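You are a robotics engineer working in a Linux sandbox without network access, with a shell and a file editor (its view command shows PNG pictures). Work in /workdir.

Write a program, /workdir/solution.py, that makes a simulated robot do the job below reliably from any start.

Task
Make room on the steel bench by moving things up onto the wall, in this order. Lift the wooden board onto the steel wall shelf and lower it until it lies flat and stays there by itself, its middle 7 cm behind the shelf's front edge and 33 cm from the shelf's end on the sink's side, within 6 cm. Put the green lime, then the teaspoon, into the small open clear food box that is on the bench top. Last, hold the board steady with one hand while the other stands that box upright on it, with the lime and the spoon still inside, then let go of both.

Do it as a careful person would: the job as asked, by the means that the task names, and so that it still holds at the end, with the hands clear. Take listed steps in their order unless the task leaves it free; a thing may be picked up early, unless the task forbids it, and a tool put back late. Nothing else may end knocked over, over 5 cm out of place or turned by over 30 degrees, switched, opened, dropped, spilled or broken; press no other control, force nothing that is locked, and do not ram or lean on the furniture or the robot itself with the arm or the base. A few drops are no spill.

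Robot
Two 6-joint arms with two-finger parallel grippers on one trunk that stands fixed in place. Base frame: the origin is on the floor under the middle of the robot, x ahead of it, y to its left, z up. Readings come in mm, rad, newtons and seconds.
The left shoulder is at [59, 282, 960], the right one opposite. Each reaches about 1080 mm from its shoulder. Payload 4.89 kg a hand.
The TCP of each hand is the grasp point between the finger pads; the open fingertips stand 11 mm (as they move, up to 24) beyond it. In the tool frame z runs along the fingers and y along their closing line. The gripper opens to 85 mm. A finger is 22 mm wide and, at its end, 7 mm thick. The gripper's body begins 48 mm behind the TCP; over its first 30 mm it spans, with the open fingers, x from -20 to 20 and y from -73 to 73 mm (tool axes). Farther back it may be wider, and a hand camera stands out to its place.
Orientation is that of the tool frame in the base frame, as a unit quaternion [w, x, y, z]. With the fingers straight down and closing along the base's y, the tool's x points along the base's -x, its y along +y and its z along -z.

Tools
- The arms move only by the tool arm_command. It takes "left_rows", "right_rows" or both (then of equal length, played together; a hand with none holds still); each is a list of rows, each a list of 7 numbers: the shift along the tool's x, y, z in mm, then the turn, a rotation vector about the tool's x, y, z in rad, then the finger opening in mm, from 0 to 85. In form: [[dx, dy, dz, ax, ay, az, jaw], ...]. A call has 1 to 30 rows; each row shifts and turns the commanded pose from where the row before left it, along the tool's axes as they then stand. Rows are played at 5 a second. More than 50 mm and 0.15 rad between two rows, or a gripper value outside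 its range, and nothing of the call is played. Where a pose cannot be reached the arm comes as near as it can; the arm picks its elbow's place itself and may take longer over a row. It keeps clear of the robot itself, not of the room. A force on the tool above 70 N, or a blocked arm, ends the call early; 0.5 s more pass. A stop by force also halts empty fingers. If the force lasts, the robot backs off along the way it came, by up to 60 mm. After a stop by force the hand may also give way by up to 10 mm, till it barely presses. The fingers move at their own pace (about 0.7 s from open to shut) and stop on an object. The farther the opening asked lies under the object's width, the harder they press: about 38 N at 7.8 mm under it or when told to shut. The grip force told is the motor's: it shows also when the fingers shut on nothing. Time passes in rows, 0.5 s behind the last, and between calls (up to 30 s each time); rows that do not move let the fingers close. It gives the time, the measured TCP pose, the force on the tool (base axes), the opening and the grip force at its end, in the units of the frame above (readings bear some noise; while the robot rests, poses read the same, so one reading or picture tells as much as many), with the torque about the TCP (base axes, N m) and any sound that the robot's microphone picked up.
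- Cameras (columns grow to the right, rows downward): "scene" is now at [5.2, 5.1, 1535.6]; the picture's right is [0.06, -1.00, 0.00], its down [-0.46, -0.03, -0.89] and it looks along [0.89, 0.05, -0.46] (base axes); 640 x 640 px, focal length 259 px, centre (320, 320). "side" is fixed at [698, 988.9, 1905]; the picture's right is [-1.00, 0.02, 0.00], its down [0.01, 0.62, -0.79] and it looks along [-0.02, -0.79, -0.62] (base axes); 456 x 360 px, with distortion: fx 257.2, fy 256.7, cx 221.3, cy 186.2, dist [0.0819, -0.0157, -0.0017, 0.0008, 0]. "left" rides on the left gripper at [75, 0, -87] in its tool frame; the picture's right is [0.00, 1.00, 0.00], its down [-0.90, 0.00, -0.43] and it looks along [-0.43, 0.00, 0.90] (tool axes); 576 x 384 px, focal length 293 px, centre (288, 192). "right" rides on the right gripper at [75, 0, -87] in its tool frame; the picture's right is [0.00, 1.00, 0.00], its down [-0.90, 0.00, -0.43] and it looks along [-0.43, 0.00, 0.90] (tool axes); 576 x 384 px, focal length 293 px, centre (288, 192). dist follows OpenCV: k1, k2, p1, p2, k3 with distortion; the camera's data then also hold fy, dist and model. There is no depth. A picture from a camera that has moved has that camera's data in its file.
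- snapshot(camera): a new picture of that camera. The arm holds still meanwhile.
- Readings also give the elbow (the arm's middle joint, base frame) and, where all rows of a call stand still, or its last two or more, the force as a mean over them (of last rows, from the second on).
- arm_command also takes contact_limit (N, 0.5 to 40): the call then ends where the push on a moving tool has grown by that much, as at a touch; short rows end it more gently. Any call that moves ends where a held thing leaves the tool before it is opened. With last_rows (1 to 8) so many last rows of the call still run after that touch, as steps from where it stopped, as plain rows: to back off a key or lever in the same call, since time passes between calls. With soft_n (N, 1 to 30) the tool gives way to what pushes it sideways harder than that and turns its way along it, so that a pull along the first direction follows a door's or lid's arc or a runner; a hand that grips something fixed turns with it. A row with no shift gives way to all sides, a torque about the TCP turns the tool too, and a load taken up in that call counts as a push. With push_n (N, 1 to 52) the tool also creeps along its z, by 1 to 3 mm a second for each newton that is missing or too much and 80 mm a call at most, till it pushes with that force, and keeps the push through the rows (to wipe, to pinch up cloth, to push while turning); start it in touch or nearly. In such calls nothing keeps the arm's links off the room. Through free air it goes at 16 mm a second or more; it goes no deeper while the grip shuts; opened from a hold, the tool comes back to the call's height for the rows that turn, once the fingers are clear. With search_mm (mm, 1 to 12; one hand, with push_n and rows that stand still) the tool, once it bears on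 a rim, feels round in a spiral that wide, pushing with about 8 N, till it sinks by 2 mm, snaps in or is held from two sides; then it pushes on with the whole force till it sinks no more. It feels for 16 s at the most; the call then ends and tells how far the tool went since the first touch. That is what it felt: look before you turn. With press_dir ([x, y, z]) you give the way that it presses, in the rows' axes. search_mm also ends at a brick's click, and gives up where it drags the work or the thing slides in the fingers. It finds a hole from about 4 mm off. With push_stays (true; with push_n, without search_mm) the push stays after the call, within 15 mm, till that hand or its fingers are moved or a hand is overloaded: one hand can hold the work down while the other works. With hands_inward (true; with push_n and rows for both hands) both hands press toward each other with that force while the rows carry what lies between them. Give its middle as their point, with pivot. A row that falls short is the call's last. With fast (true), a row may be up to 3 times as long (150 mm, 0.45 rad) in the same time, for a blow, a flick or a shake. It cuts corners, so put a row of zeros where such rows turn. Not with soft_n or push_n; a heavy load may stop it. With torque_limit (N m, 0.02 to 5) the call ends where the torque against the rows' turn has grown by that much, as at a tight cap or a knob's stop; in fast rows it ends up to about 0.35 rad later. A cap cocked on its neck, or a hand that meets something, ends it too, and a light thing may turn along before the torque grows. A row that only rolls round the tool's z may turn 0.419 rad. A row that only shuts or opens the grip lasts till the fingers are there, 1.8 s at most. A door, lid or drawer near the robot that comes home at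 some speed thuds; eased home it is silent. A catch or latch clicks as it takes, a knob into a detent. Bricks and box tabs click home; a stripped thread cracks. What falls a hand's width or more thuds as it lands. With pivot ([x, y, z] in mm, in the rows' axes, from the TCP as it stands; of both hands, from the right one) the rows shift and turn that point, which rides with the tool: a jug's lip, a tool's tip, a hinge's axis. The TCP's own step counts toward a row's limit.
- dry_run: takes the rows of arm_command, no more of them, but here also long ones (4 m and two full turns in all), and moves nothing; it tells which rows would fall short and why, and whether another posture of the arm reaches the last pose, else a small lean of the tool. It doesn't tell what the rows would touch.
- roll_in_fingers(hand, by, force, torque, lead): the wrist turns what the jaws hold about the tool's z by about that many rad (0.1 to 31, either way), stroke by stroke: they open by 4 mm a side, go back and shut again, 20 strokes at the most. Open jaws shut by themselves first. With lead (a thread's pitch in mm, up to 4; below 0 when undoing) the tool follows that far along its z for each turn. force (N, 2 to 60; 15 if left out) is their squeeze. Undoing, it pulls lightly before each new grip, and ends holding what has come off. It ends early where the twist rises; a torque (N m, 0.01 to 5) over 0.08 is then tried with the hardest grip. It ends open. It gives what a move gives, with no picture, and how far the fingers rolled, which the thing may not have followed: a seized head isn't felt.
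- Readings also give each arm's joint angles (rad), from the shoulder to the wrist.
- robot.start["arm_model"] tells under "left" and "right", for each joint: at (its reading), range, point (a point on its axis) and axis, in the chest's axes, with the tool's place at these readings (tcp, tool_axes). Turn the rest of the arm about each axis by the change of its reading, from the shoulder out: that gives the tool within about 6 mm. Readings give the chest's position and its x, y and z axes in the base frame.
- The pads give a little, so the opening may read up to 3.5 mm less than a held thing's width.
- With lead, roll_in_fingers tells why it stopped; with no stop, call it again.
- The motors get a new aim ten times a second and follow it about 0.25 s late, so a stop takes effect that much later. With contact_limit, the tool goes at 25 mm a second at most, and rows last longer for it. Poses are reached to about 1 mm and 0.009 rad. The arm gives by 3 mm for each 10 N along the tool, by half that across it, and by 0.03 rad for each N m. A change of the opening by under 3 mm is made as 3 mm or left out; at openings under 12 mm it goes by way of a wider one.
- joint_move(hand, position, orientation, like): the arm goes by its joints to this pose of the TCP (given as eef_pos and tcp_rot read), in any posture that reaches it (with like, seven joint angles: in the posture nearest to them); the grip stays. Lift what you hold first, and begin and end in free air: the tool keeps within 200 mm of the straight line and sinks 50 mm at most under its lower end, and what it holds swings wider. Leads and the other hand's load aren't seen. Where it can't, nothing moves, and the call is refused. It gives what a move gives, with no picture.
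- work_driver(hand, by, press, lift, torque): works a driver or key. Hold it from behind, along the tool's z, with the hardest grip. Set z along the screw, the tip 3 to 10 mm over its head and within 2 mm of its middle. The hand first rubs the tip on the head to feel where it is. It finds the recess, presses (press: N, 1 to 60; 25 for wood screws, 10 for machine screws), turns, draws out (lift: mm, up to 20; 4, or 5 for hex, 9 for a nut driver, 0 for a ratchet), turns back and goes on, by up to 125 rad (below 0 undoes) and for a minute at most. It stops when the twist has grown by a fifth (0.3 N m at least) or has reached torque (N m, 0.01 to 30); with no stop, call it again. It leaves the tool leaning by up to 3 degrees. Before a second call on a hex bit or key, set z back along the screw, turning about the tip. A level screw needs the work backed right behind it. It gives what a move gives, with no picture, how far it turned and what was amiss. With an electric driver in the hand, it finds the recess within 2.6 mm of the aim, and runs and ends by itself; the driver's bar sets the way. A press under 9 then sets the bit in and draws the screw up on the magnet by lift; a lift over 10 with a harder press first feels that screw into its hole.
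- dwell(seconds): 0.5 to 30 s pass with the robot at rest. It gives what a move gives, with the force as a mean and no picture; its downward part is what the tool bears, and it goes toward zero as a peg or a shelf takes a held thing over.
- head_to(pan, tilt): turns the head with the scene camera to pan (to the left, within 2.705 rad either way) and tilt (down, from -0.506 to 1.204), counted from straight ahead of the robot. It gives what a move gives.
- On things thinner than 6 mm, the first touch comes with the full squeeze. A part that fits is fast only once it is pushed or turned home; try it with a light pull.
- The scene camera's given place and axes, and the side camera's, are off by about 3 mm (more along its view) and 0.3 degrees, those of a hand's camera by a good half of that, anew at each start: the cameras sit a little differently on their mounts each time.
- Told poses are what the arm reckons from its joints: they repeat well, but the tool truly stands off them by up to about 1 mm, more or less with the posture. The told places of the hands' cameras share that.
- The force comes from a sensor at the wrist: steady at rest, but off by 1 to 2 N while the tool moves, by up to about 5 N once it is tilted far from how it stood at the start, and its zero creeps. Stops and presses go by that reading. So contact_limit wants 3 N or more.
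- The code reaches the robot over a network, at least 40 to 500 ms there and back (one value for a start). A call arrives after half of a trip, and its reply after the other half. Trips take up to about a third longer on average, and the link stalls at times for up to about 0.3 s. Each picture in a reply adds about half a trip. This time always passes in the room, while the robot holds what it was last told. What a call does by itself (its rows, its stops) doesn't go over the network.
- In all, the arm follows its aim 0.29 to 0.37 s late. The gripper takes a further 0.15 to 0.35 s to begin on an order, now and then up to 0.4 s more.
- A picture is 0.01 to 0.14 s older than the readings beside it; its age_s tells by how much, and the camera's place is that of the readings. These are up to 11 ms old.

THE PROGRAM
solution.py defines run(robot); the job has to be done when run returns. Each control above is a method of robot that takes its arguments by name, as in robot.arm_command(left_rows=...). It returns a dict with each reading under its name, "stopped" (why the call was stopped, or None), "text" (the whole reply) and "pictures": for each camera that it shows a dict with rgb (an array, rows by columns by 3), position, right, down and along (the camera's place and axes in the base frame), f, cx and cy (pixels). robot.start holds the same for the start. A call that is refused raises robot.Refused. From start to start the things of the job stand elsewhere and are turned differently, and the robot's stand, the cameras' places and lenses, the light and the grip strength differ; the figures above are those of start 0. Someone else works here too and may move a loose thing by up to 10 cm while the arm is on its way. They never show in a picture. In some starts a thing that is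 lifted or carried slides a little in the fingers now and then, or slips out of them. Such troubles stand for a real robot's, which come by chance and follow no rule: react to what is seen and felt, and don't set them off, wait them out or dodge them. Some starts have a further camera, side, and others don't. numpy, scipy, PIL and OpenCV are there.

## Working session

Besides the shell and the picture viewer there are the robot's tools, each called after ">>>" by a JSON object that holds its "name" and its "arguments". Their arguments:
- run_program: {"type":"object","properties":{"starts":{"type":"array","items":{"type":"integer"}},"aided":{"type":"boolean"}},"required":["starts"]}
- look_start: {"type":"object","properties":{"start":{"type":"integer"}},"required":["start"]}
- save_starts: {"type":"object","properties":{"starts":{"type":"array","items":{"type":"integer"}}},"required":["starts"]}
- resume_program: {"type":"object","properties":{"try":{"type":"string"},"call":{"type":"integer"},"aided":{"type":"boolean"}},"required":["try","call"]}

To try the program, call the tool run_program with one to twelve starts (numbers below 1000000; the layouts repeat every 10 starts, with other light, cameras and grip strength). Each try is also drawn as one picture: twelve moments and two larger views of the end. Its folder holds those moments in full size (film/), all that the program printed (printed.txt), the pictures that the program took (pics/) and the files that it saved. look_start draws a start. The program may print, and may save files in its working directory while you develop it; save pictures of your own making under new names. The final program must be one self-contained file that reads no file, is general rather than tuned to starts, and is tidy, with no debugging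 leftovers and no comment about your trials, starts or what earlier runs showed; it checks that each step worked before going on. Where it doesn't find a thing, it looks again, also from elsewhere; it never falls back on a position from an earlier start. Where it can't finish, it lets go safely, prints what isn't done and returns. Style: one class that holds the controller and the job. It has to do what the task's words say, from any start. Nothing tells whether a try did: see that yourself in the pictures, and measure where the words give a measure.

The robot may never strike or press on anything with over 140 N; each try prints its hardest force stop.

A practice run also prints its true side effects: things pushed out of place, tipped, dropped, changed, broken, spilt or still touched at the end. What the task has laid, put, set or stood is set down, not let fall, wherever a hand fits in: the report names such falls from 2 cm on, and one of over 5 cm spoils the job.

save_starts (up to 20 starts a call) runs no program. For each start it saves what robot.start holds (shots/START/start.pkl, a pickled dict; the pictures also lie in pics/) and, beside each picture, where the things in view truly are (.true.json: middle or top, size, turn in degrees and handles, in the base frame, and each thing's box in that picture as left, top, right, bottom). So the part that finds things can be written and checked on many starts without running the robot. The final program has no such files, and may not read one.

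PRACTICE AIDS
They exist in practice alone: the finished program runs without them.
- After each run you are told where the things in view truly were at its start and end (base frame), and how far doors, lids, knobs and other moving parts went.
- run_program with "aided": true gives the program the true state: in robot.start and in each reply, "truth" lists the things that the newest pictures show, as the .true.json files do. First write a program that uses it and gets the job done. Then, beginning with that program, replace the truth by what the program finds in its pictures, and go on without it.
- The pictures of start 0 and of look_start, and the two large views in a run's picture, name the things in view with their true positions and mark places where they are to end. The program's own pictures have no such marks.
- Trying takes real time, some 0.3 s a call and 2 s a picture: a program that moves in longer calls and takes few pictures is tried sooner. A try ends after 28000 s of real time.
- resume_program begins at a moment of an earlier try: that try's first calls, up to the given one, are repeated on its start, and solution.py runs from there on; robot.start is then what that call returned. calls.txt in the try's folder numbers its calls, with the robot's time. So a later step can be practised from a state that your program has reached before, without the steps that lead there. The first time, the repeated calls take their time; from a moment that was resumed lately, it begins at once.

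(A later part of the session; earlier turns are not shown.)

>>> {"name": "run_program", "arguments": {"starts": [110,111,112,113,114,115,116,117,118,119], "aided": true}}

```text
start 110: the program ran to its end; ended at 431 s after 155 calls; force stops 0; side effects: none; picture: runs/013_start110/film.png
truly, at the start (base frame, mm): wooden board middle [660.0, -167.0, 911.0], turned 180.0 degrees; wall shelf top top [996.0, 20.0, 1410.0], turned -90.0 degrees; lime middle [663.0, -390.0, 923.0], turned -137.0 degrees; food box middle [675.0, 69.0, 930.0], turned -30.0 degrees; teaspoon middle [651.0, 523.0, 907.0], turned -11.0 degrees; board top [660.0, -167.0, 922.0], turned 180.0 degrees; blender speed dial middle [805.0, 470.0, 985.0], turned to 0.0 degrees (shut 0.0, open 120.0); blender lid middle [898.0, 470.0, 1262.0], turned -90.0 degrees; blender jug middle [898.0, 445.0, 1153.0], turned -90.0 degrees
truly, at the end (base frame, mm): wooden board middle [919.0, -148.0, 1421.0], turned -179.0 degrees; wall shelf top top [996.0, 20.0, 1410.0], turned -90.0 degrees; lime middle [883.0, -166.0, 1459.0], turned -89.0 degrees; food box middle [859.0, -166.0, 1462.0], turned 1.0 degrees; teaspoon middle [855.0, -164.0, 1470.0], turned -178.0 degrees; board top [919.0, -148.0, 1432.0], turned -179.0 degrees
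truly, parts that move: blender speed dial turns from 0 (shut) to 120 (open) degrees: 0 at the start, 0 to 0 on the way, 0 at the end; blender drive turns from 0 (shut) to 180 (open) degrees: -0 at the start, -0 to -0 on the way, -0 at the end

start 111: the program ran to its end; ended at 114 s after 42 calls; force stops 0; side effects: none; picture: runs/013_start111/film.png
truly, at the start (base frame, mm): wooden board middle [410.0, -117.0, 911.0], turned 180.0 degrees; wall shelf top top [746.0, 70.0, 1410.0], turned -90.0 degrees; lime middle [407.0, -376.0, 923.0], turned -113.0 degrees; food box middle [470.0, 118.0, 930.0], turned 136.0 degrees; teaspoon middle [421.0, 521.0, 907.0], turned -24.0 degrees; board top [410.0, -117.0, 922.0], turned 180.0 degrees; blender lid middle [648.0, 520.0, 1262.0], turned -90.0 degrees; blender jug middle [648.0, 495.0, 1153.0], turned -90.0 degrees; chilli jar middle [698.0, 260.0, 1460.0], turned -69.0 degrees; paprika jar middle [698.0, 330.0, 1460.0], turned -76.0 degrees; pestle middle [675.0, 174.0, 994.0], turned -94.0 degrees; oregano jar middle [698.0, 400.0, 1460.0], turned -83.0 degrees; blender drive middle [648.0, 520.0, 1046.0], turned to -0.0 degrees (shut 0.0, open 180.0); lid middle [698.0, 260.0, 1504.0], turned -69.0 degrees; lid middle [698.0, 330.0, 1504.0], turned -76.0 degrees; blender speed dial middle [555.0, 520.0, 985.0], turned to 0.0 degrees (shut 0.0, open 120.0)
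truly, at the end (base frame, mm): wooden board middle [410.0, -117.0, 911.0], turned 180.0 degrees; wall shelf top top [746.0, 70.0, 1410.0], turned -90.0 degrees; lime middle [407.0, -376.0, 923.0], turned -113.0 degrees; food box middle [470.0, 118.0, 930.0], turned 136.0 degrees; teaspoon middle [421.0, 521.0, 907.0], turned -24.0 degrees; board top [410.0, -117.0, 922.0], turned 180.0 degrees; blender lid middle [648.0, 520.0, 1262.0], turned -90.0 degrees; blender jug middle [648.0, 495.0, 1153.0], turned -90.0 degrees; blender speed dial middle [555.0, 520.0, 985.0], turned to 0.0 degrees (shut 0.0, open 120.0); blender middle [648.0, 520.0, 975.0], turned -90.0 degrees; cumin jar middle [698.0, 470.0, 1460.0], turned -90.0 degrees; oregano jar middle [698.0, 400.0, 1460.0], turned -83.0 degrees; lid middle [698.0, 470.0, 1504.0], turned -90.0 degrees; paprika jar middle [698.0, 330.0, 1460.0], turned -76.0 degrees; lid middle [698.0, 400.0, 1504.0], turned -83.0 degrees
truly, parts that move: blender drive turns from 0 (shut) to 180 (open) degrees: -0 at the start, -0 to -0 on the way, -0 at the end; blender speed dial turns from 0 (shut) to 120 (open) degrees: 0 at the start, 0 to 0 on the way, 0 at the end
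^^^^^^^^^^^
  File "solution.py", line 512, in travel
    raise RuntimeError(f"the {hand} arm found no way")
RuntimeError: the right arm found no way

start 112: the program ran to its end; ended at 114 s after 45 calls; force stops 0; side effects: none; picture: runs/013_start112/film.png
truly, at the start (base frame, mm): wooden board middle [360.0, -117.0, 911.0], turned 180.0 degrees; wall shelf top top [696.0, 70.0, 1410.0], turned -90.0 degrees; lime middle [547.0, -421.0, 923.0], turned -88.0 degrees; food box middle [332.0, 157.0, 930.0], turned 75.0 degrees; teaspoon middle [406.0, 460.0, 907.0], turned -75.0 degrees; board top [360.0, -117.0, 922.0], turned 180.0 degrees; blender lid middle [598.0, 520.0, 1262.0], turned -90.0 degrees; blender jug middle [598.0, 495.0, 1153.0], turned -90.0 degrees; chilli jar middle [648.0, 260.0, 1460.0], turned -69.0 degrees; paprika jar middle [648.0, 330.0, 1460.0], turned -76.0 degrees; pestle middle [625.0, 174.0, 994.0], turned -94.0 degrees; blender speed dial middle [505.0, 520.0, 985.0], turned to 0.0 degrees (shut 0.0, open 120.0); oregano jar middle [648.0, 400.0, 1460.0], turned -83.0 degrees; lid middle [648.0, 260.0, 1504.0], turned -69.0 degrees; lid middle [648.0, 330.0, 1504.0], turned -76.0 degrees; cumin jar middle [648.0, 470.0, 1460.0], turned -90.0 degrees
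truly, at the end (base frame, mm): wooden board middle [386.0, -119.0, 911.0], turned -178.0 degrees; wall shelf top top [696.0, 70.0, 1410.0], turned -90.0 degrees; lime middle [547.0, -421.0, 923.0], turned -88.0 degrees; food box middle [332.0, 157.0, 930.0], turned 75.0 degrees; teaspoon middle [406.0, 460.0, 907.0], turned -75.0 degrees; board top [386.0, -119.0, 922.0], turned -178.0 degrees; blender lid middle [598.0, 520.0, 1262.0], turned -90.0 degrees; blender jug middle [598.0, 495.0, 1153.0], turned -90.0 degrees; blender speed dial middle [505.0, 520.0, 985.0], turned to 0.0 degrees (shut 0.0, open 120.0); blender middle [598.0, 520.0, 975.0], turned -90.0 degrees; cumin jar middle [648.0, 470.0, 1460.0], turned -90.0 degrees; oregano jar middle [648.0, 400.0, 1460.0], turned -83.0 degrees; lid middle [648.0, 470.0, 1504.0], turned -90.0 degrees; paprika jar middle [648.0, 330.0, 1460.0], turned -76.0 degrees; lid middle [648.0, 400.0, 1504.0], turned -83.0 degrees; lid middle [648.0, 330.0, 1504.0], turned -76.0 degrees
truly, parts that move: blender speed dial turns from 0 (shut) to 120 (open) degrees: 0 at the start, 0 to 0 on the way, 0 at the end; blender drive turns from 0 (shut) to 180 (open) degrees: -0 at the start, -0 to -0 on the way, -0 at the end
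pinch
    raise RuntimeError("the fingers met something on their way to the board")
RuntimeError: the fingers met something on their way to the board

start 113: the program ran to its end; ended at 440 s after 168 calls; force stops 0; side effects: none; picture: runs/013_start113/film.png
truly, at the start (base frame, mm): wooden board middle [410.0, -67.0, 911.0], turned 180.0 degrees; wall shelf top top [746.0, 120.0, 1410.0], turned -90.0 degrees; lime middle [386.0, -347.0, 923.0], turned -73.0 degrees; food box middle [339.0, 427.0, 930.0], turned -80.0 degrees; teaspoon middle [508.0, 358.0, 907.0], turned 81.0 degrees; board top [410.0, -67.0, 922.0], turned 180.0 degrees; chilli jar middle [698.0, 310.0, 1460.0], turned -69.0 degrees; pestle middle [675.0, 224.0, 994.0], turned -94.0 degrees; paprika jar middle [698.0, 380.0, 1460.0], turned -76.0 degrees; blender lid middle [648.0, 570.0, 1262.0], turned -90.0 degrees; blender jug middle [648.0, 545.0, 1153.0], turned -90.0 degrees; lid middle [698.0, 310.0, 1504.0], turned -69.0 degrees; oregano jar middle [698.0, 450.0, 1460.0], turned -83.0 degrees; mortar middle [672.0, 190.0, 945.0], turned -120.0 degrees; lid middle [698.0, 380.0, 1504.0], turned -76.0 degrees; blender drive middle [648.0, 570.0, 1046.0], turned to -0.0 degrees (shut 0.0, open 180.0)
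truly, at the end (base frame, mm): wooden board middle [664.0, -41.0, 1421.0], turned -175.0 degrees; wall shelf top top [746.0, 120.0, 1410.0], turned -90.0 degrees; lime middle [650.0, -55.0, 1459.0], turned -88.0 degrees; food box middle [628.0, -57.0, 1462.0], turned -174.0 degrees; teaspoon middle [624.0, -56.0, 1471.0], turned 176.0 degrees; board top [664.0, -41.0, 1432.0], turned -175.0 degrees; blender lid middle [648.0, 570.0, 1262.0], turned -90.0 degrees; blender jug middle [648.0, 545.0, 1153.0], turned -90.0 degrees; blender speed dial middle [555.0, 570.0, 985.0], turned to 0.0 degrees (shut 0.0, open 120.0); cumin jar middle [698.0, 520.0, 1460.0], turned -90.0 degrees; blender middle [648.0, 570.0, 975.0], turned -90.0 degrees; oregano jar middle [698.0, 450.0, 1460.0], turned -83.0 degrees; paprika jar middle [698.0, 380.0, 1460.0], turned -76.0 degrees; lid middle [698.0, 520.0, 1504.0], turned -90.0 degrees; lid middle [698.0, 450.0, 1504.0], turned -83.0 degrees
truly, parts that move: blender drive turns from 0 (shut) to 180 (open) degrees: -0 at the start, -0 to -0 on the way, -0 at the end; blender speed dial turns from 0 (shut) to 120 (open) degrees: 0 at the start, 0 to 0 on the way, 0 at the end

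start 114: the program ran to its end; ended at 113 s after 42 calls; force stops 0; side effects: none; picture: runs/013_start114/film.png
truly, at the start (base frame, mm): wooden board middle [410.0, -117.0, 911.0], turned 180.0 degrees; wall shelf top top [746.0, 70.0, 1410.0], turned -90.0 degrees; lime middle [560.0, -446.0, 923.0], turned -57.0 degrees; food box middle [557.0, 372.0, 930.0], turned -177.0 degrees; teaspoon middle [481.0, 157.0, 907.0], turned -129.0 degrees; board top [410.0, -117.0, 922.0], turned 180.0 degrees; blender lid middle [648.0, 520.0, 1262.0], turned -90.0 degrees; blender jug middle [648.0, 495.0, 1153.0], turned -90.0 degrees; chilli jar middle [698.0, 260.0, 1460.0], turned -69.0 degrees; paprika jar middle [698.0, 330.0, 1460.0], turned -76.0 degrees; pestle middle [675.0, 174.0, 994.0], turned -94.0 degrees; oregano jar middle [698.0, 400.0, 1460.0], turned -83.0 degrees; blender drive middle [648.0, 520.0, 1046.0], turned to -0.0 degrees (shut 0.0, open 180.0); lid middle [698.0, 260.0, 1504.0], turned -69.0 degrees; lid middle [698.0, 330.0, 1504.0], turned -76.0 degrees; blender speed dial middle [555.0, 520.0, 985.0], turned to 0.0 degrees (shut 0.0, open 120.0)
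truly, at the end (base frame, mm): wooden board middle [410.0, -117.0, 911.0], turned 180.0 degrees; wall shelf top top [746.0, 70.0, 1410.0], turned -90.0 degrees; lime middle [560.0, -446.0, 923.0], turned -57.0 degrees; food box middle [557.0, 372.0, 930.0], turned -177.0 degrees; teaspoon middle [481.0, 157.0, 907.0], turned -129.0 degrees; board top [410.0, -117.0, 922.0], turned 180.0 degrees; blender lid middle [648.0, 520.0, 1262.0], turned -90.0 degrees; blender jug middle [648.0, 495.0, 1153.0], turned -90.0 degrees; blender speed dial middle [555.0, 520.0, 985.0], turned to 0.0 degrees (shut 0.0, open 120.0); blender middle [648.0, 520.0, 975.0], turned -90.0 degrees; cumin jar middle [698.0, 470.0, 1460.0], turned -90.0 degrees; oregano jar middle [698.0, 400.0, 1460.0], turned -83.0 degrees; lid middle [698.0, 470.0, 1504.0], turned -90.0 degrees; paprika jar middle [698.0, 330.0, 1460.0], turned -76.0 degrees; lid middle [698.0, 400.0, 1504.0], turned -83.0 degrees
truly, parts that move: blender drive turns from 0 (shut) to 180 (open) degrees: -0 at the start, -0 to -0 on the way, -0 at the end; blender speed dial turns from 0 (shut) to 120 (open) degrees: 0 at the start, 0 to 0 on the way, 0 at the end
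^^^^^^^^^^^
  File "solution.py", line 512, in travel
    raise RuntimeError(f"the {hand} arm found no way")
RuntimeError: the right arm found no way

start 115: the program ran to its end; ended at 123 s after 42 calls; force stops 0; side effects: none; picture: runs/013_start115/film.png
truly, at the start (base frame, mm): wooden board middle [410.0, -117.0, 911.0], turned 180.0 degrees; wall shelf top top [746.0, 70.0, 1410.0], turned -90.0 degrees; lime middle [331.0, -505.0, 923.0], turned 79.0 degrees; food box middle [464.0, 240.0, 930.0], turned 16.0 degrees; teaspoon middle [646.0, 355.0, 907.0], turned 35.0 degrees; board top [410.0, -117.0, 922.0], turned 180.0 degrees; blender lid middle [648.0, 520.0, 1262.0], turned -90.0 degrees; blender jug middle [648.0, 495.0, 1153.0], turned -90.0 degrees; chilli jar middle [698.0, 260.0, 1460.0], turned -69.0 degrees; paprika jar middle [698.0, 330.0, 1460.0], turned -76.0 degrees; pestle middle [675.0, 174.0, 994.0], turned -94.0 degrees; oregano jar middle [698.0, 400.0, 1460.0], turned -83.0 degrees; blender drive middle [648.0, 520.0, 1046.0], turned to -0.0 degrees (shut 0.0, open 180.0); lid middle [698.0, 260.0, 1504.0], turned -69.0 degrees; lid middle [698.0, 330.0, 1504.0], turned -76.0 degrees; blender speed dial middle [555.0, 520.0, 985.0], turned to 0.0 degrees (shut 0.0, open 120.0)
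truly, at the end (base frame, mm): wooden board middle [410.0, -117.0, 911.0], turned 180.0 degrees; wall shelf top top [746.0, 70.0, 1410.0], turned -90.0 degrees; lime middle [331.0, -505.0, 923.0], turned 79.0 degrees; food box middle [464.0, 240.0, 930.0], turned 16.0 degrees; teaspoon middle [646.0, 355.0, 907.0], turned 35.0 degrees; board top [410.0, -117.0, 922.0], turned 180.0 degrees; blender lid middle [648.0, 520.0, 1262.0], turned -90.0 degrees; blender jug middle [648.0, 495.0, 1153.0], turned -90.0 degrees; blender speed dial middle [555.0, 520.0, 985.0], turned to 0.0 degrees (shut 0.0, open 120.0); blender middle [648.0, 520.0, 975.0], turned -90.0 degrees; cumin jar middle [698.0, 470.0, 1460.0], turned -90.0 degrees; oregano jar middle [698.0, 400.0, 1460.0], turned -83.0 degrees; lid middle [698.0, 470.0, 1504.0], turned -90.0 degrees; paprika jar middle [698.0, 330.0, 1460.0], turned -76.0 degrees; lid middle [698.0, 400.0, 1504.0], turned -83.0 degrees
truly, parts that move: blender drive turns from 0 (shut) to 180 (open) degrees: -0 at the start, -0 to -0 on the way, -0 at the end; blender speed dial turns from 0 (shut) to 120 (open) degrees: 0 at the start, 0 to 0 on the way, 0 at the end
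^^^^^^^^^^^
  File "solution.py", line 512, in travel
    raise RuntimeError(f"the {hand} arm found no way")
RuntimeError: the right arm found no way

start 116: the program ran to its end; ended at 475 s after 175 calls; force stops 0; side effects: none; picture: runs/013_start116/film.png
truly, at the start (base frame, mm): wooden board middle [510.0, -117.0, 911.0], turned 180.0 degrees; wall shelf top top [846.0, 70.0, 1410.0], turned -90.0 degrees; lime middle [498.0, -439.0, 923.0], turned 140.0 degrees; food box middle [475.0, 281.0, 930.0], turned 64.0 degrees; teaspoon middle [515.0, 486.0, 907.0], turned 11.0 degrees; board top [510.0, -117.0, 922.0], turned 180.0 degrees; blender lid middle [748.0, 520.0, 1262.0], turned -90.0 degrees; blender jug middle [748.0, 495.0, 1153.0], turned -90.0 degrees; chilli jar middle [798.0, 260.0, 1460.0], turned -69.0 degrees; paprika jar middle [798.0, 330.0, 1460.0], turned -76.0 degrees; blender speed dial middle [655.0, 520.0, 985.0], turned to 0.0 degrees (shut 0.0, open 120.0); pestle middle [775.0, 174.0, 994.0], turned -94.0 degrees; oregano jar middle [798.0, 400.0, 1460.0], turned -83.0 degrees; lid middle [798.0, 260.0, 1504.0], turned -69.0 degrees; lid middle [798.0, 330.0, 1504.0], turned -76.0 degrees; cumin jar middle [798.0, 470.0, 1460.0], turned -90.0 degrees
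truly, at the end (base frame, mm): wooden board middle [765.0, -95.0, 1421.0], turned -177.0 degrees; wall shelf top top [846.0, 70.0, 1410.0], turned -90.0 degrees; lime middle [756.0, -108.0, 1459.0], turned 105.0 degrees; food box middle [730.0, -111.0, 1462.0], turned 3.0 degrees; teaspoon middle [726.0, -114.0, 1470.0], turned -168.0 degrees; board top [765.0, -95.0, 1432.0], turned -177.0 degrees; blender lid middle [748.0, 520.0, 1262.0], turned -90.0 degrees; blender speed dial middle [655.0, 520.0, 985.0], turned to 0.0 degrees (shut 0.0, open 120.0); blender jug middle [748.0, 495.0, 1153.0], turned -90.0 degrees
truly, parts that move: blender speed dial turns from 0 (shut) to 120 (open) degrees: 0 at the start, 0 to 0 on the way, 0 at the end; blender drive turns from 0 (shut) to 180 (open) degrees: -0 at the start, -0 to -0 on the way, -0 at the end

start 117: the program ran to its end; ended at 114 s after 42 calls; force stops 0; side effects: none; picture: runs/013_start117/film.png
truly, at the start (base frame, mm): wooden board middle [410.0, -117.0, 911.0], turned 180.0 degrees; wall shelf top top [746.0, 70.0, 1410.0], turned -90.0 degrees; lime middle [566.0, -315.0, 923.0], turned -45.0 degrees; food box middle [476.0, 176.0, 930.0], turned 179.0 degrees; teaspoon middle [490.0, 471.0, 907.0], turned -135.0 degrees; board top [410.0, -117.0, 922.0], turned 180.0 degrees; blender lid middle [648.0, 520.0, 1262.0], turned -90.0 degrees; blender jug middle [648.0, 495.0, 1153.0], turned -90.0 degrees; chilli jar middle [698.0, 260.0, 1460.0], turned -69.0 degrees; paprika jar middle [698.0, 330.0, 1460.0], turned -76.0 degrees; pestle middle [675.0, 174.0, 994.0], turned -94.0 degrees; oregano jar middle [698.0, 400.0, 1460.0], turned -83.0 degrees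; blender drive middle [648.0, 520.0, 1046.0], turned to -0.0 degrees (shut 0.0, open 180.0); lid middle [698.0, 260.0, 1504.0], turned -69.0 degrees; lid middle [698.0, 330.0, 1504.0], turned -76.0 degrees; blender speed dial middle [555.0, 520.0, 985.0], turned to 0.0 degrees (shut 0.0, open 120.0)
truly, at the end (base frame, mm): wooden board middle [410.0, -117.0, 911.0], turned 180.0 degrees; wall shelf top top [746.0, 70.0, 1410.0], turned -90.0 degrees; lime middle [566.0, -315.0, 923.0], turned -45.0 degrees; food box middle [476.0, 176.0, 930.0], turned 179.0 degrees; teaspoon middle [490.0, 471.0, 907.0], turned -135.0 degrees; board top [410.0, -117.0, 922.0], turned 180.0 degrees; blender lid middle [648.0, 520.0, 1262.0], turned -90.0 degrees; blender jug middle [648.0, 495.0, 1153.0], turned -90.0 degrees; blender speed dial middle [555.0, 520.0, 985.0], turned to 0.0 degrees (shut 0.0, open 120.0); blender middle [648.0, 520.0, 975.0], turned -90.0 degrees; cumin jar middle [698.0, 470.0, 1460.0], turned -90.0 degrees; oregano jar middle [698.0, 400.0, 1460.0], turned -83.0 degrees; lid middle [698.0, 470.0, 1504.0], turned -90.0 degrees; paprika jar middle [698.0, 330.0, 1460.0], turned -76.0 degrees; lid middle [698.0, 400.0, 1504.0], turned -83.0 degrees
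truly, parts that move: blender drive turns from 0 (shut) to 180 (open) degrees: -0 at the start, -0 to -0 on the way, -0 at the end; blender speed dial turns from 0 (shut) to 120 (open) degrees: 0 at the start, 0 to 0 on the way, 0 at the end
^^^^^^^^^^^
  File "solution.py", line 512, in travel
    raise RuntimeError(f"the {hand} arm found no way")
RuntimeError: the right arm found no way

start 118: the program ran to its end; ended at 534 s after 175 calls; force stops 0; side effects: lime broken; picture: runs/013_start118/film.png
truly, at the start (base frame, mm): wooden board middle [460.0, -117.0, 911.0], turned 180.0 degrees; wall shelf top top [796.0, 70.0, 1410.0], turned -90.0 degrees; lime middle [448.0, -447.0, 923.0], turned -2.0 degrees; food box middle [467.0, 367.0, 930.0], turned -146.0 degrees; teaspoon middle [693.0, 327.0, 907.0], turned 26.0 degrees; board top [460.0, -117.0, 922.0], turned 180.0 degrees; blender lid middle [698.0, 520.0, 1262.0], turned -90.0 degrees; blender jug middle [698.0, 495.0, 1153.0], turned -90.0 degrees; chilli jar middle [748.0, 260.0, 1460.0], turned -69.0 degrees; paprika jar middle [748.0, 330.0, 1460.0], turned -76.0 degrees; pestle middle [725.0, 174.0, 994.0], turned -94.0 degrees; oregano jar middle [748.0, 400.0, 1460.0], turned -83.0 degrees; blender drive middle [698.0, 520.0, 1046.0], turned to -0.0 degrees (shut 0.0, open 180.0); blender speed dial middle [605.0, 520.0, 985.0], turned to 0.0 degrees (shut 0.0, open 120.0); lid middle [748.0, 260.0, 1504.0], turned -69.0 degrees; lid middle [748.0, 330.0, 1504.0], turned -76.0 degrees
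truly, at the end (base frame, mm): wooden board middle [723.0, -102.0, 1421.0], turned -179.0 degrees; wall shelf top top [796.0, 70.0, 1410.0], turned -90.0 degrees; lime middle [712.0, -118.0, 1459.0], turned 74.0 degrees; food box middle [688.0, -117.0, 1462.0], turned -180.0 degrees; teaspoon middle [681.0, -115.0, 1470.0], turned -168.0 degrees; board top [723.0, -102.0, 1432.0], turned -179.0 degrees; blender lid middle [698.0, 520.0, 1262.0], turned -90.0 degrees; blender speed dial middle [605.0, 520.0, 985.0], turned to 0.0 degrees (shut 0.0, open 120.0); blender jug middle [698.0, 495.0, 1153.0], turned -90.0 degrees; blender middle [698.0, 520.0, 975.0], turned -90.0 degrees; cumin jar middle [748.0, 470.0, 1460.0], turned -90.0 degrees
truly, parts that move: blender drive turns from 0 (shut) to 180 (open) degrees: -0 at the start, -0 to -0 on the way, -0 at the end; blender speed dial turns from 0 (shut) to 120 (open) degrees: 0 at the start, 0 to 0 on the way, 0 at the end

start 119: the program ran to its end; ended at 554 s after 176 calls; force stops 0; side effects: none; picture: runs/013_start119/film.png
truly, at the start (base frame, mm): wooden board middle [610.0, -217.0, 911.0], turned 180.0 degrees; wall shelf top top [946.0, -30.0, 1410.0], turned -90.0 degrees; lime middle [856.0, -431.0, 923.0], turned 59.0 degrees; food box middle [626.0, 183.0, 930.0], turned 37.0 degrees; teaspoon middle [614.0, 433.0, 907.0], turned 53.0 degrees; board top [610.0, -217.0, 922.0], turned 180.0 degrees; blender lid middle [848.0, 420.0, 1262.0], turned -90.0 degrees; blender speed dial middle [755.0, 420.0, 985.0], turned to 0.0 degrees (shut 0.0, open 120.0); blender jug middle [848.0, 395.0, 1153.0], turned -90.0 degrees; blender drive middle [848.0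, 420.0, 1046.0], turned to -0.0 degrees (shut 0.0, open 180.0); blender middle [848.0, 420.0, 975.0], turned -90.0 degrees; oregano jar middle [898.0, 300.0, 1460.0], turned -83.0 degrees; paprika jar middle [898.0, 230.0, 1460.0], turned -76.0 degrees
truly, at the end (base frame, mm): wooden board middle [862.0, -186.0, 1421.0], turned -174.0 degrees; wall shelf top top [946.0, -30.0, 1410.0], turned -90.0 degrees; lime middle [852.0, -197.0, 1459.0], turned 96.0 degrees; food box middle [827.0, -203.0, 1462.0], turned 7.0 degrees; teaspoon middle [824.0, -219.0, 1462.0], turned 173.0 degrees; board top [862.0, -186.0, 1432.0], turned -174.0 degrees
truly, parts that move: blender speed dial turns from 0 (shut) to 120 (open) degrees: 0 at the start, 0 to 0 on the way, 0 at the end; blender drive turns from 0 (shut) to 180 (open) degrees: -0 at the start, -0 to -0 on the way, -0 at the end
```

```bash
cd /workdir; ls; wc -l src/* dev/*; cat src/a_geometry.py
```

```text
dev
pics
runs
shots
solution.py
src
start0
    302 src/a_geometry.py
     53 src/b_grips.py
     22 src/bb_vision.py
    192 src/c_control.py
    116 src/d_look.py
    259 src/e_job.py
      0 dev/__pycache__
     88 dev/aided.py
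      5 dev/build.py
     51 dev/fake.py
      3 dev/fakes
     50 dev/h.py
     50 dev/kin.py
      3 dev/lg
   3495 dev/m0.png
   5888 dev/m1.png
     22 dev/t1.py
  10599 total
"""Shelve the board, put the lime and the teaspoon into the food box, stand the box on the board.

Lengths are in mm and angles in rad. A pose is a 4 x 4 matrix in the base frame, and most
helpers take stacks of them. A ball is (x, y, z, radius).
"""
import itertools

import cv2
import numpy as np
from scipy import ndimage, optimize
from scipy.spatial.transform import Rotation

HANDS = ("left", "right")
OTHER = {"left": "right", "right": "left"}
SIDE = {"left": 1, "right": -1}

# Sizes of the things of the job and of the furniture. Their places are found in the pictures.
BOARD = np.array([360.0, 250.0, 22.0])
BOX = np.array([162.0, 90.0, 61.0])
BOX_CORNER, BOX_FLANGE, BOX_TAPER = 20.0, 5.0, 7.0
LIME = np.array([59.0, 48.0, 46.0])
SPOON = np.array([140.0, 29.0, 14.0])
BENCH = np.array([600.0, 1200.0])
SHELF = np.array([300.0, 1000.0])
SHELF_LIP, SHELF_BACK = 30.0, 40.0
GOAL = np.array([70.0, 330.0])  # the board's middle, from the shelf's front edge and sink end

OPEN = 85.0
ROOM = 3000.0  # farther than the robot reaches
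CELL, MAP_CORNER, MAP_CELLS = 10.0, np.array([-60.0, -200.0, 5.0]), (66, 146, 56)  # the map of the bench's clutter
ARMS_APART = 25.0
FAR, NEAR = 30.0, 1.0  # room to keep on a way through the air, and while taking or leaving a thing


# ---------------------------------------------------------------- poses

def turn(axis, angle):
    """Turn about the x (0), y (1) or z (2) axis."""
    angle = np.asarray(angle, float)
    pose = np.tile(np.eye(4), angle.shape + (1, 1))
    i, j = (axis + 1) % 3, (axis + 2) % 3
    pose[..., i, i] = pose[..., j, j] = np.cos(angle)
    pose[..., j, i] = np.sin(angle)
    pose[..., i, j] = -np.sin(angle)
    return pose


def shift(x=0.0, y=0.0, z=0.0):
    offset = np.stack(np.broadcast_arrays(x, y, z), -1)
    pose = np.tile(np.eye(4), offset.shape[:-1] + (1, 1))
    pose[..., :3, 3] = offset
    return pose


def posed(state):
    """The pose for (x, y, z, yaw) or (x, y, z, yaw, rise of its x axis)."""
    x, y, z, yaw, *rise = np.moveaxis(np.asarray(state, float), -1, 0)
    pose = shift(x, y, z) @ turn(2, yaw)
    return pose @ turn(1, -rise[0]) if rise else pose


def state_of(pose):
    """The inverse of posed."""
    return np.array([*pose[:3, 3], np.arctan2(pose[1, 0], pose[0, 0]), np.arcsin(pose[2, 0])])


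def carried(pose, points):
    """Points or balls (M x 3 or 4) of a pose's own frame, in the base frame."""
    points = np.asarray(points, float)
    place = points[..., :3] @ np.swapaxes(pose[..., :3, :3], -1, -2) + pose[..., None, :3, 3]
    rest = np.broadcast_to(points[..., 3:], place.shape[:-1] + (points.shape[-1] - 3,))
    return np.concatenate([place, rest], -1)


def between(a, b, part):
    """Poses on the straight way from a to b."""
    part = np.asarray(part, float).reshape(-1, 1)
    twist = Rotation.from_matrix(a[:3, :3].T @ b[:3, :3]).as_rotvec()
    poses = shift(*(a[:3, 3] + part * (b[:3, 3] - a[:3, 3])).T)
    poses[:, :3, :3] = a[:3, :3] @ Rotation.from_rotvec(part * twist).as_matrix()
    return poses


def apart(a, b):
    """The distance and the angle between poses."""
    cosine = ((a[..., :3, :3] * b[..., :3, :3]).sum((-1, -2)) - 1) / 2
    return np.linalg.norm(a[..., :3, 3] - b[..., :3, 3], axis=-1), np.arccos(np.clip(cosine, -1, 1))


def mismatch(a, b, size):
    """About how far the ends of a thing of this half size lie apart in two poses."""
    length, angle = apart(a, b)
    return np.hypot(length, size * angle)


def wrapped(angle, period=2 * np.pi):
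    return (angle + period / 2) % period - period / 2


def choices(*values):
    """All combinations of the values, as one array for each."""
    return np.array(list(itertools.product(*values)), float).T


inv = np.linalg.inv
DOWN = turn(1, np.pi)  # fingers down and closing along y, the camera toward -x
LEVEL = turn(1, np.pi / 2) @ turn(2, np.pi / 2)  # fingers along x and closing along z, the camera toward y


# ---------------------------------------------------------------- the robot's shape

MIRROR = np.diag([1.0, -1.0, 1.0, 1.0])  # the left arm is the right one's mirror image
ARM_BASE = np.array([60.0, -420.0, 960.0])
UPPER_ARM, FOREARM, ARM_OFFSET, WRIST, TOOL = 425.0, 392.0, 134.0, 100.0, 242.0
HEAD = np.array([0.0, 0.0, 1530.0])
CAMERA, SIGHT = np.array([75.0, 0.0, -87.0]), np.array([-0.28, 0.0, 0.96])  # in the tool's frame; clear of the fingers
JOINT_LOW = np.array([-2.8, -1.5, 0.25, -1.05, -2.9, -2.98])
JOINT_HIGH = np.array([2.8, 1.85, 2.78, 4.68, 2.9, 2.98])
STRAIGHT = 0.22  # with the fifth joint nearer to zero than this, rows can't steer the wrist
JOINT_SCALE = np.array([450.0, 500.0, 400.0, 300.0, 250.0, 100.0])  # about how far a rad moves the hand
REST = np.array([-0.75, -0.45, 1.65, 1.2, np.pi / 2, 0.0])
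LINK_BALLS = (
    [(0, 0, 10, 62), (0, 0, -70, 66), (0, 0, -125, 72)],
    [(0, 142, 0, 66), (0, 138, 85, 48), (0, 138, 170, 48), (0, 138, 255, 48), (0, 138, 340, 48), (0, 142, 425, 66)],
    [(0, 25, 0, 66), (0, 7, 70, 46), (0, 7, 140, 42), (0, 7, 210, 42), (0, 7, 275, 42), (0, 7, 335, 42),
     (0, -14, 392, 48), (0, 55, 392, 42)],
    [(-20, 0, 0, 48), (40, 0, 0, 42)],
    [(0, 0, 18, 48), (0, 0, -42, 42)],
)
HAND_BALLS = [(0, 0, -150, 41), (0, 0, -108, 41), (80, 0, -99, 28), (52, 0, -118, 20), (-38, 0, -118, 20)]
TRUNK, FORE, HEEL, HAND, FINGERS = slice(0, 9), slice(9, 15), slice(15, 21), slice(21, 26), slice(26, None)
BODY = [((-125, -555, 0), (180, 555, 800)), ((-105, -32, 0), (-35, 32, 1500)), ((-150, -115, 1470), (25, 115, 1640))]


def reach_of_tips(jaw):
    """How far the fingertips stand beyond the TCP at this opening."""
    return np.sqrt(57.5 ** 2 - (jaw / 2 - 5.7) ** 2) - 33.0


def finger_balls(jaw):
    half, tip = jaw / 2, reach_of_tips(jaw)
    profile = [(7, half + 4, tip - 4, 4), (7, half + 4, tip - 16, 4), (7, half + 5, tip - 28, 5),
               (6, half + 11, tip - 39, 8), (6, half + 23, tip - 50, 8), (9, half / 2 + 12, tip / 2 - 62, 11),
               (0, half / 2 + 42, tip / 2 - 64, 13), (0, 54, -77, 17)]
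    return [(sx * x, sy * y, z, r) for x, y, z, r in profile for sy in (-1, 1) for sx in ((-1, 1) if x else (1,))]


def link_poses(joints):
    """The poses of the right arm's links; the last is the tool's."""
    q = np.moveaxis(np.asarray(joints, float), -1, 0)
    steps = (shift(*ARM_BASE) @ turn(2, q[0]), turn(1, q[1]), shift(z=UPPER_ARM) @ turn(1, q[2]),
             shift(y=ARM_OFFSET, z=FOREARM) @ turn(1, -q[3]), shift(WRIST) @ turn(0, np.pi / 2 - q[4]),
             turn(2, -q[5]) @ shift(z=-TOOL) @ DOWN)
    return list(itertools.accumulate(steps, np.matmul))


def tool_pose(hand, joints):
    pose = link_poses(joints)[-1]
    return MIRROR @ pose @ MIRROR if hand == "left" else pose


def arm_balls(hand, joints, jaw):
    shapes = (*LINK_BALLS, HAND_BALLS + finger_balls(jaw))
    balls = np.concatenate([carried(pose, shape) for pose, shape in zip(link_poses(joints), shapes)], -2)
    return balls @ MIRROR if hand == "left" else balls


def joints_for(hand, pose, flipped=False):
    """The joint angles for a tool pose, with the wrist as at the start or flipped; NaN out of reach."""
    pose = MIRROR @ pose @ MIRROR if hand == "left" else pose
    x, y, z = np.moveaxis(pose[..., :3, 3] - TOOL * pose[..., :3, 2] - ARM_BASE, -1, 0)
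    sign = -1 if flipped else 1
    with np.errstate(invalid="ignore"):
        ahead = np.sqrt(x * x + y * y - ARM_OFFSET ** 2)
        pan = np.arctan2(y, x) - np.arctan2(ARM_OFFSET, ahead)
        local = turn(2, -pan) @ pose @ DOWN
        pitch = np.arctan2(sign * local[..., 0, 2], sign * local[..., 2, 2])
        bend = sign * np.arccos(np.clip(-local[..., 1, 2], -1, 1))
        roll = -np.arctan2(sign * local[..., 1, 0], sign * local[..., 1, 1])
        x, z = ahead - WRIST * np.cos(pitch), z + WRIST * np.sin(pitch)
        elbow = np.arccos((x * x + z * z - UPPER_ARM ** 2 - FOREARM ** 2) / (2 * UPPER_ARM * FOREARM))
    lift = np.arctan2(x, z) - np.arctan2(FOREARM * np.sin(elbow), UPPER_ARM + FOREARM * np.cos(elbow))
    bend = np.where(np.abs(bend) > STRAIGHT, bend, np.nan)
    return np.stack([wrapped(pan), lift, elbow, wrapped(lift + elbow - pitch - 1.8) + 1.8, bend, roll], -1)


def usable(joints):
    """Whether joint angles are in range and keep the wrist off the first joint's axis."""
    _, lift, elbow, tip, _, _ = np.moveaxis(joints, -1, 0)
    ahead = UPPER_ARM * np.sin(lift) + FOREARM * np.sin(lift + elbow) + WRIST * np.cos(lift + elbow - tip)
    return ((joints >= JOINT_LOW) & (joints <= JOINT_HIGH)).all(-1) & (ahead > 110)


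# ---------------------------------------------------------------- distances and ways

def ball_gap(a, b):
    """The least distance between two sets of balls."""
    a, b = np.moveaxis(a, -1, 0).astype("f4")[..., :, None], np.moveaxis(b, -1, 0).astype("f4")[..., None, :]
    return (np.sqrt((a[0] - b[0]) ** 2 + (a[1] - b[1]) ** 2 + (a[2] - b[2]) ** 2) - a[3] - b[3]).min((-1, -2))


def block_distance(points, low, high):
    """The signed distance of points from an upright block."""
    out = np.array([np.maximum(a - points[..., k], points[..., k] - b) for k, (a, b) in enumerate(zip(low, high))])
    return np.sqrt((np.maximum(out, 0) ** 2).sum(0)) + np.minimum(out.max(0), 0)


def body_gap(balls):
    return np.min([(block_distance(balls[..., :3], *block) - balls[..., 3]).min(-1) for block in BODY], 0)


def outside_rim(points):
    """How far points of the box's frame lie outside its rim's outline, seen from above."""
    half = BOX[:2] / 2 - BOX_CORNER
    return block_distance(points[..., :2], -half, half) - BOX_CORNER


def box_distance(points):
    """The distance of points of the box's frame from its wall and the flange on top."""
    out, below = outside_rim(points), BOX[2] - points[..., 2]
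    wall = np.hypot(out + BOX_FLANGE + BOX_TAPER * np.clip(below / BOX[2], 0, 1), np.minimum(below, 0))
    return np.minimum(wall, np.hypot(np.maximum(np.abs(out + BOX_FLANGE / 2) - BOX_FLANGE / 2, 0), below))


def thing_balls(name):
    """Balls that stand for a thing, in its frame. That lies under its middle, with x along it."""
    if name == "board":
        x, y = choices(np.linspace(-1, 1, 15) * (BOARD[0] / 2 - 10), np.linspace(-1, 1, 5) * (BOARD[1] / 2 - 10))
        return np.c_[x, y, np.full((len(x), 2), BOARD[2] / 2)]
    if name == "box":
        x, y, z = choices(np.linspace(-1, 1, 5) * (BOX[0] / 2 - 15), (-30, 0, 30), (16, BOX[2] - 13))
        return np.c_[x, y, z, np.full(len(x), 16)]
    if name == "lime":
        return np.array([(x, 0, LIME[2] / 2, LIME[2] / 2) for x in (-6, 6)])
    return np.array([(x, 0, 5, 4) for x in np.linspace(-66, 66, 12)] + [(48, y, 6, 5) for y in (-9, 9)])


def thing_distance(name, points):
    """The distance of points of a thing's frame from it."""
    if name == "board":
        return block_distance(points, BOARD * (-0.5, -0.5, 0), BOARD * (0.5, 0.5, 1))
    if name == "box":
        return box_distance(points)
    x, y, z = np.moveaxis(points, -1, 0)
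    if name == "lime":
        return np.sqrt((x - np.clip(x, -6, 6)) ** 2 + y ** 2 + (z - LIME[2] / 2) ** 2) - LIME[2] / 2
    handle = np.sqrt((x - np.clip(x, -66, 30)) ** 2 + y ** 2 + (z - 6) ** 2) - 4
    return np.minimum(handle, np.sqrt((x - np.clip(x, 40, 56)) ** 2 + y ** 2 + z ** 2) - SPOON[1] / 2)


def find_way(start, goal, room_at, scale, low, high, tries=300):
    """A short chain of states from start to goal that keeps room all along, or None.

    room_at gives the room at each of a row of states; scale turns a state's numbers into mm.
    A tree grows from either end till they meet. Near a tight end the way may be as tight as that end.
    """
    ends = np.array([start, goal], float)
    at_ends = room_at(ends)
    if not np.isfinite(at_ends).all():
        return None
    random = np.random.default_rng(0)

    def length(a, b):
        return np.linalg.norm((b - a) * scale, axis=-1)

    def toward(a, b):
        """b, or the state some way short of the first cramped one on the line from a."""
        line = np.linspace(a, b, int(length(a, b) / 20) + 3)
        allowed = (at_ends - 2 + 0.08 * length(line[:, None], ends)).min(1)
        cramped = np.flatnonzero(room_at(line) < np.minimum(allowed, wanted))
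        return line[max(cramped[0] - 3, 0)] if len(cramped) else b

    def targets():
        """The goal, then roomy states strewn ever more widely about the straight way."""
        yield ends[1]
        for spread in np.linspace(90, 330, 12):
            middles = ends[0] + np.clip(random.uniform(-0.3, 1.3, (150, 1)), 0, 1) * (ends[1] - ends[0])
            states = np.clip(middles + spread * random.normal(size=middles.shape) / scale, low, high)
            yield from states[room_at(states) > wanted][:tries // 12]

    trees = [[ends[0]]], [[ends[1]]]
    for count, target in enumerate(targets()):
        wanted = max(FAR * (1 - 1.5 * count / tries), FAR / 4)
        for tree in trees[::-1] if count % 2 else trees:
            chain = tree[np.argmin(length(np.array([chain[-1] for chain in tree]), target))]
            target = toward(chain[-1], target)
            tree.append(chain + [target])
        if np.array_equal(trees[0][-1][-1], trees[1][-1][-1]):
            break
    else:
        return None

    way = trees[0][-1][:-1] + trees[1][-1][::-1]
    for _ in range(8):
        for k in range(len(way) - 2, 0, -1):
            before, corner, after = way[k - 1:k + 2]
            inner = corner + random.uniform(0.1, 0.6) * (random.dirichlet((1, 1)) @ np.array([before, after]) - corner)
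            if toward(before, after) is after:
                del way[k]
            elif toward(before, inner) is inner and toward(inner, after) is after:
                way[k] = inner
    return waywc: dev/__pycache__: Is a directory
```

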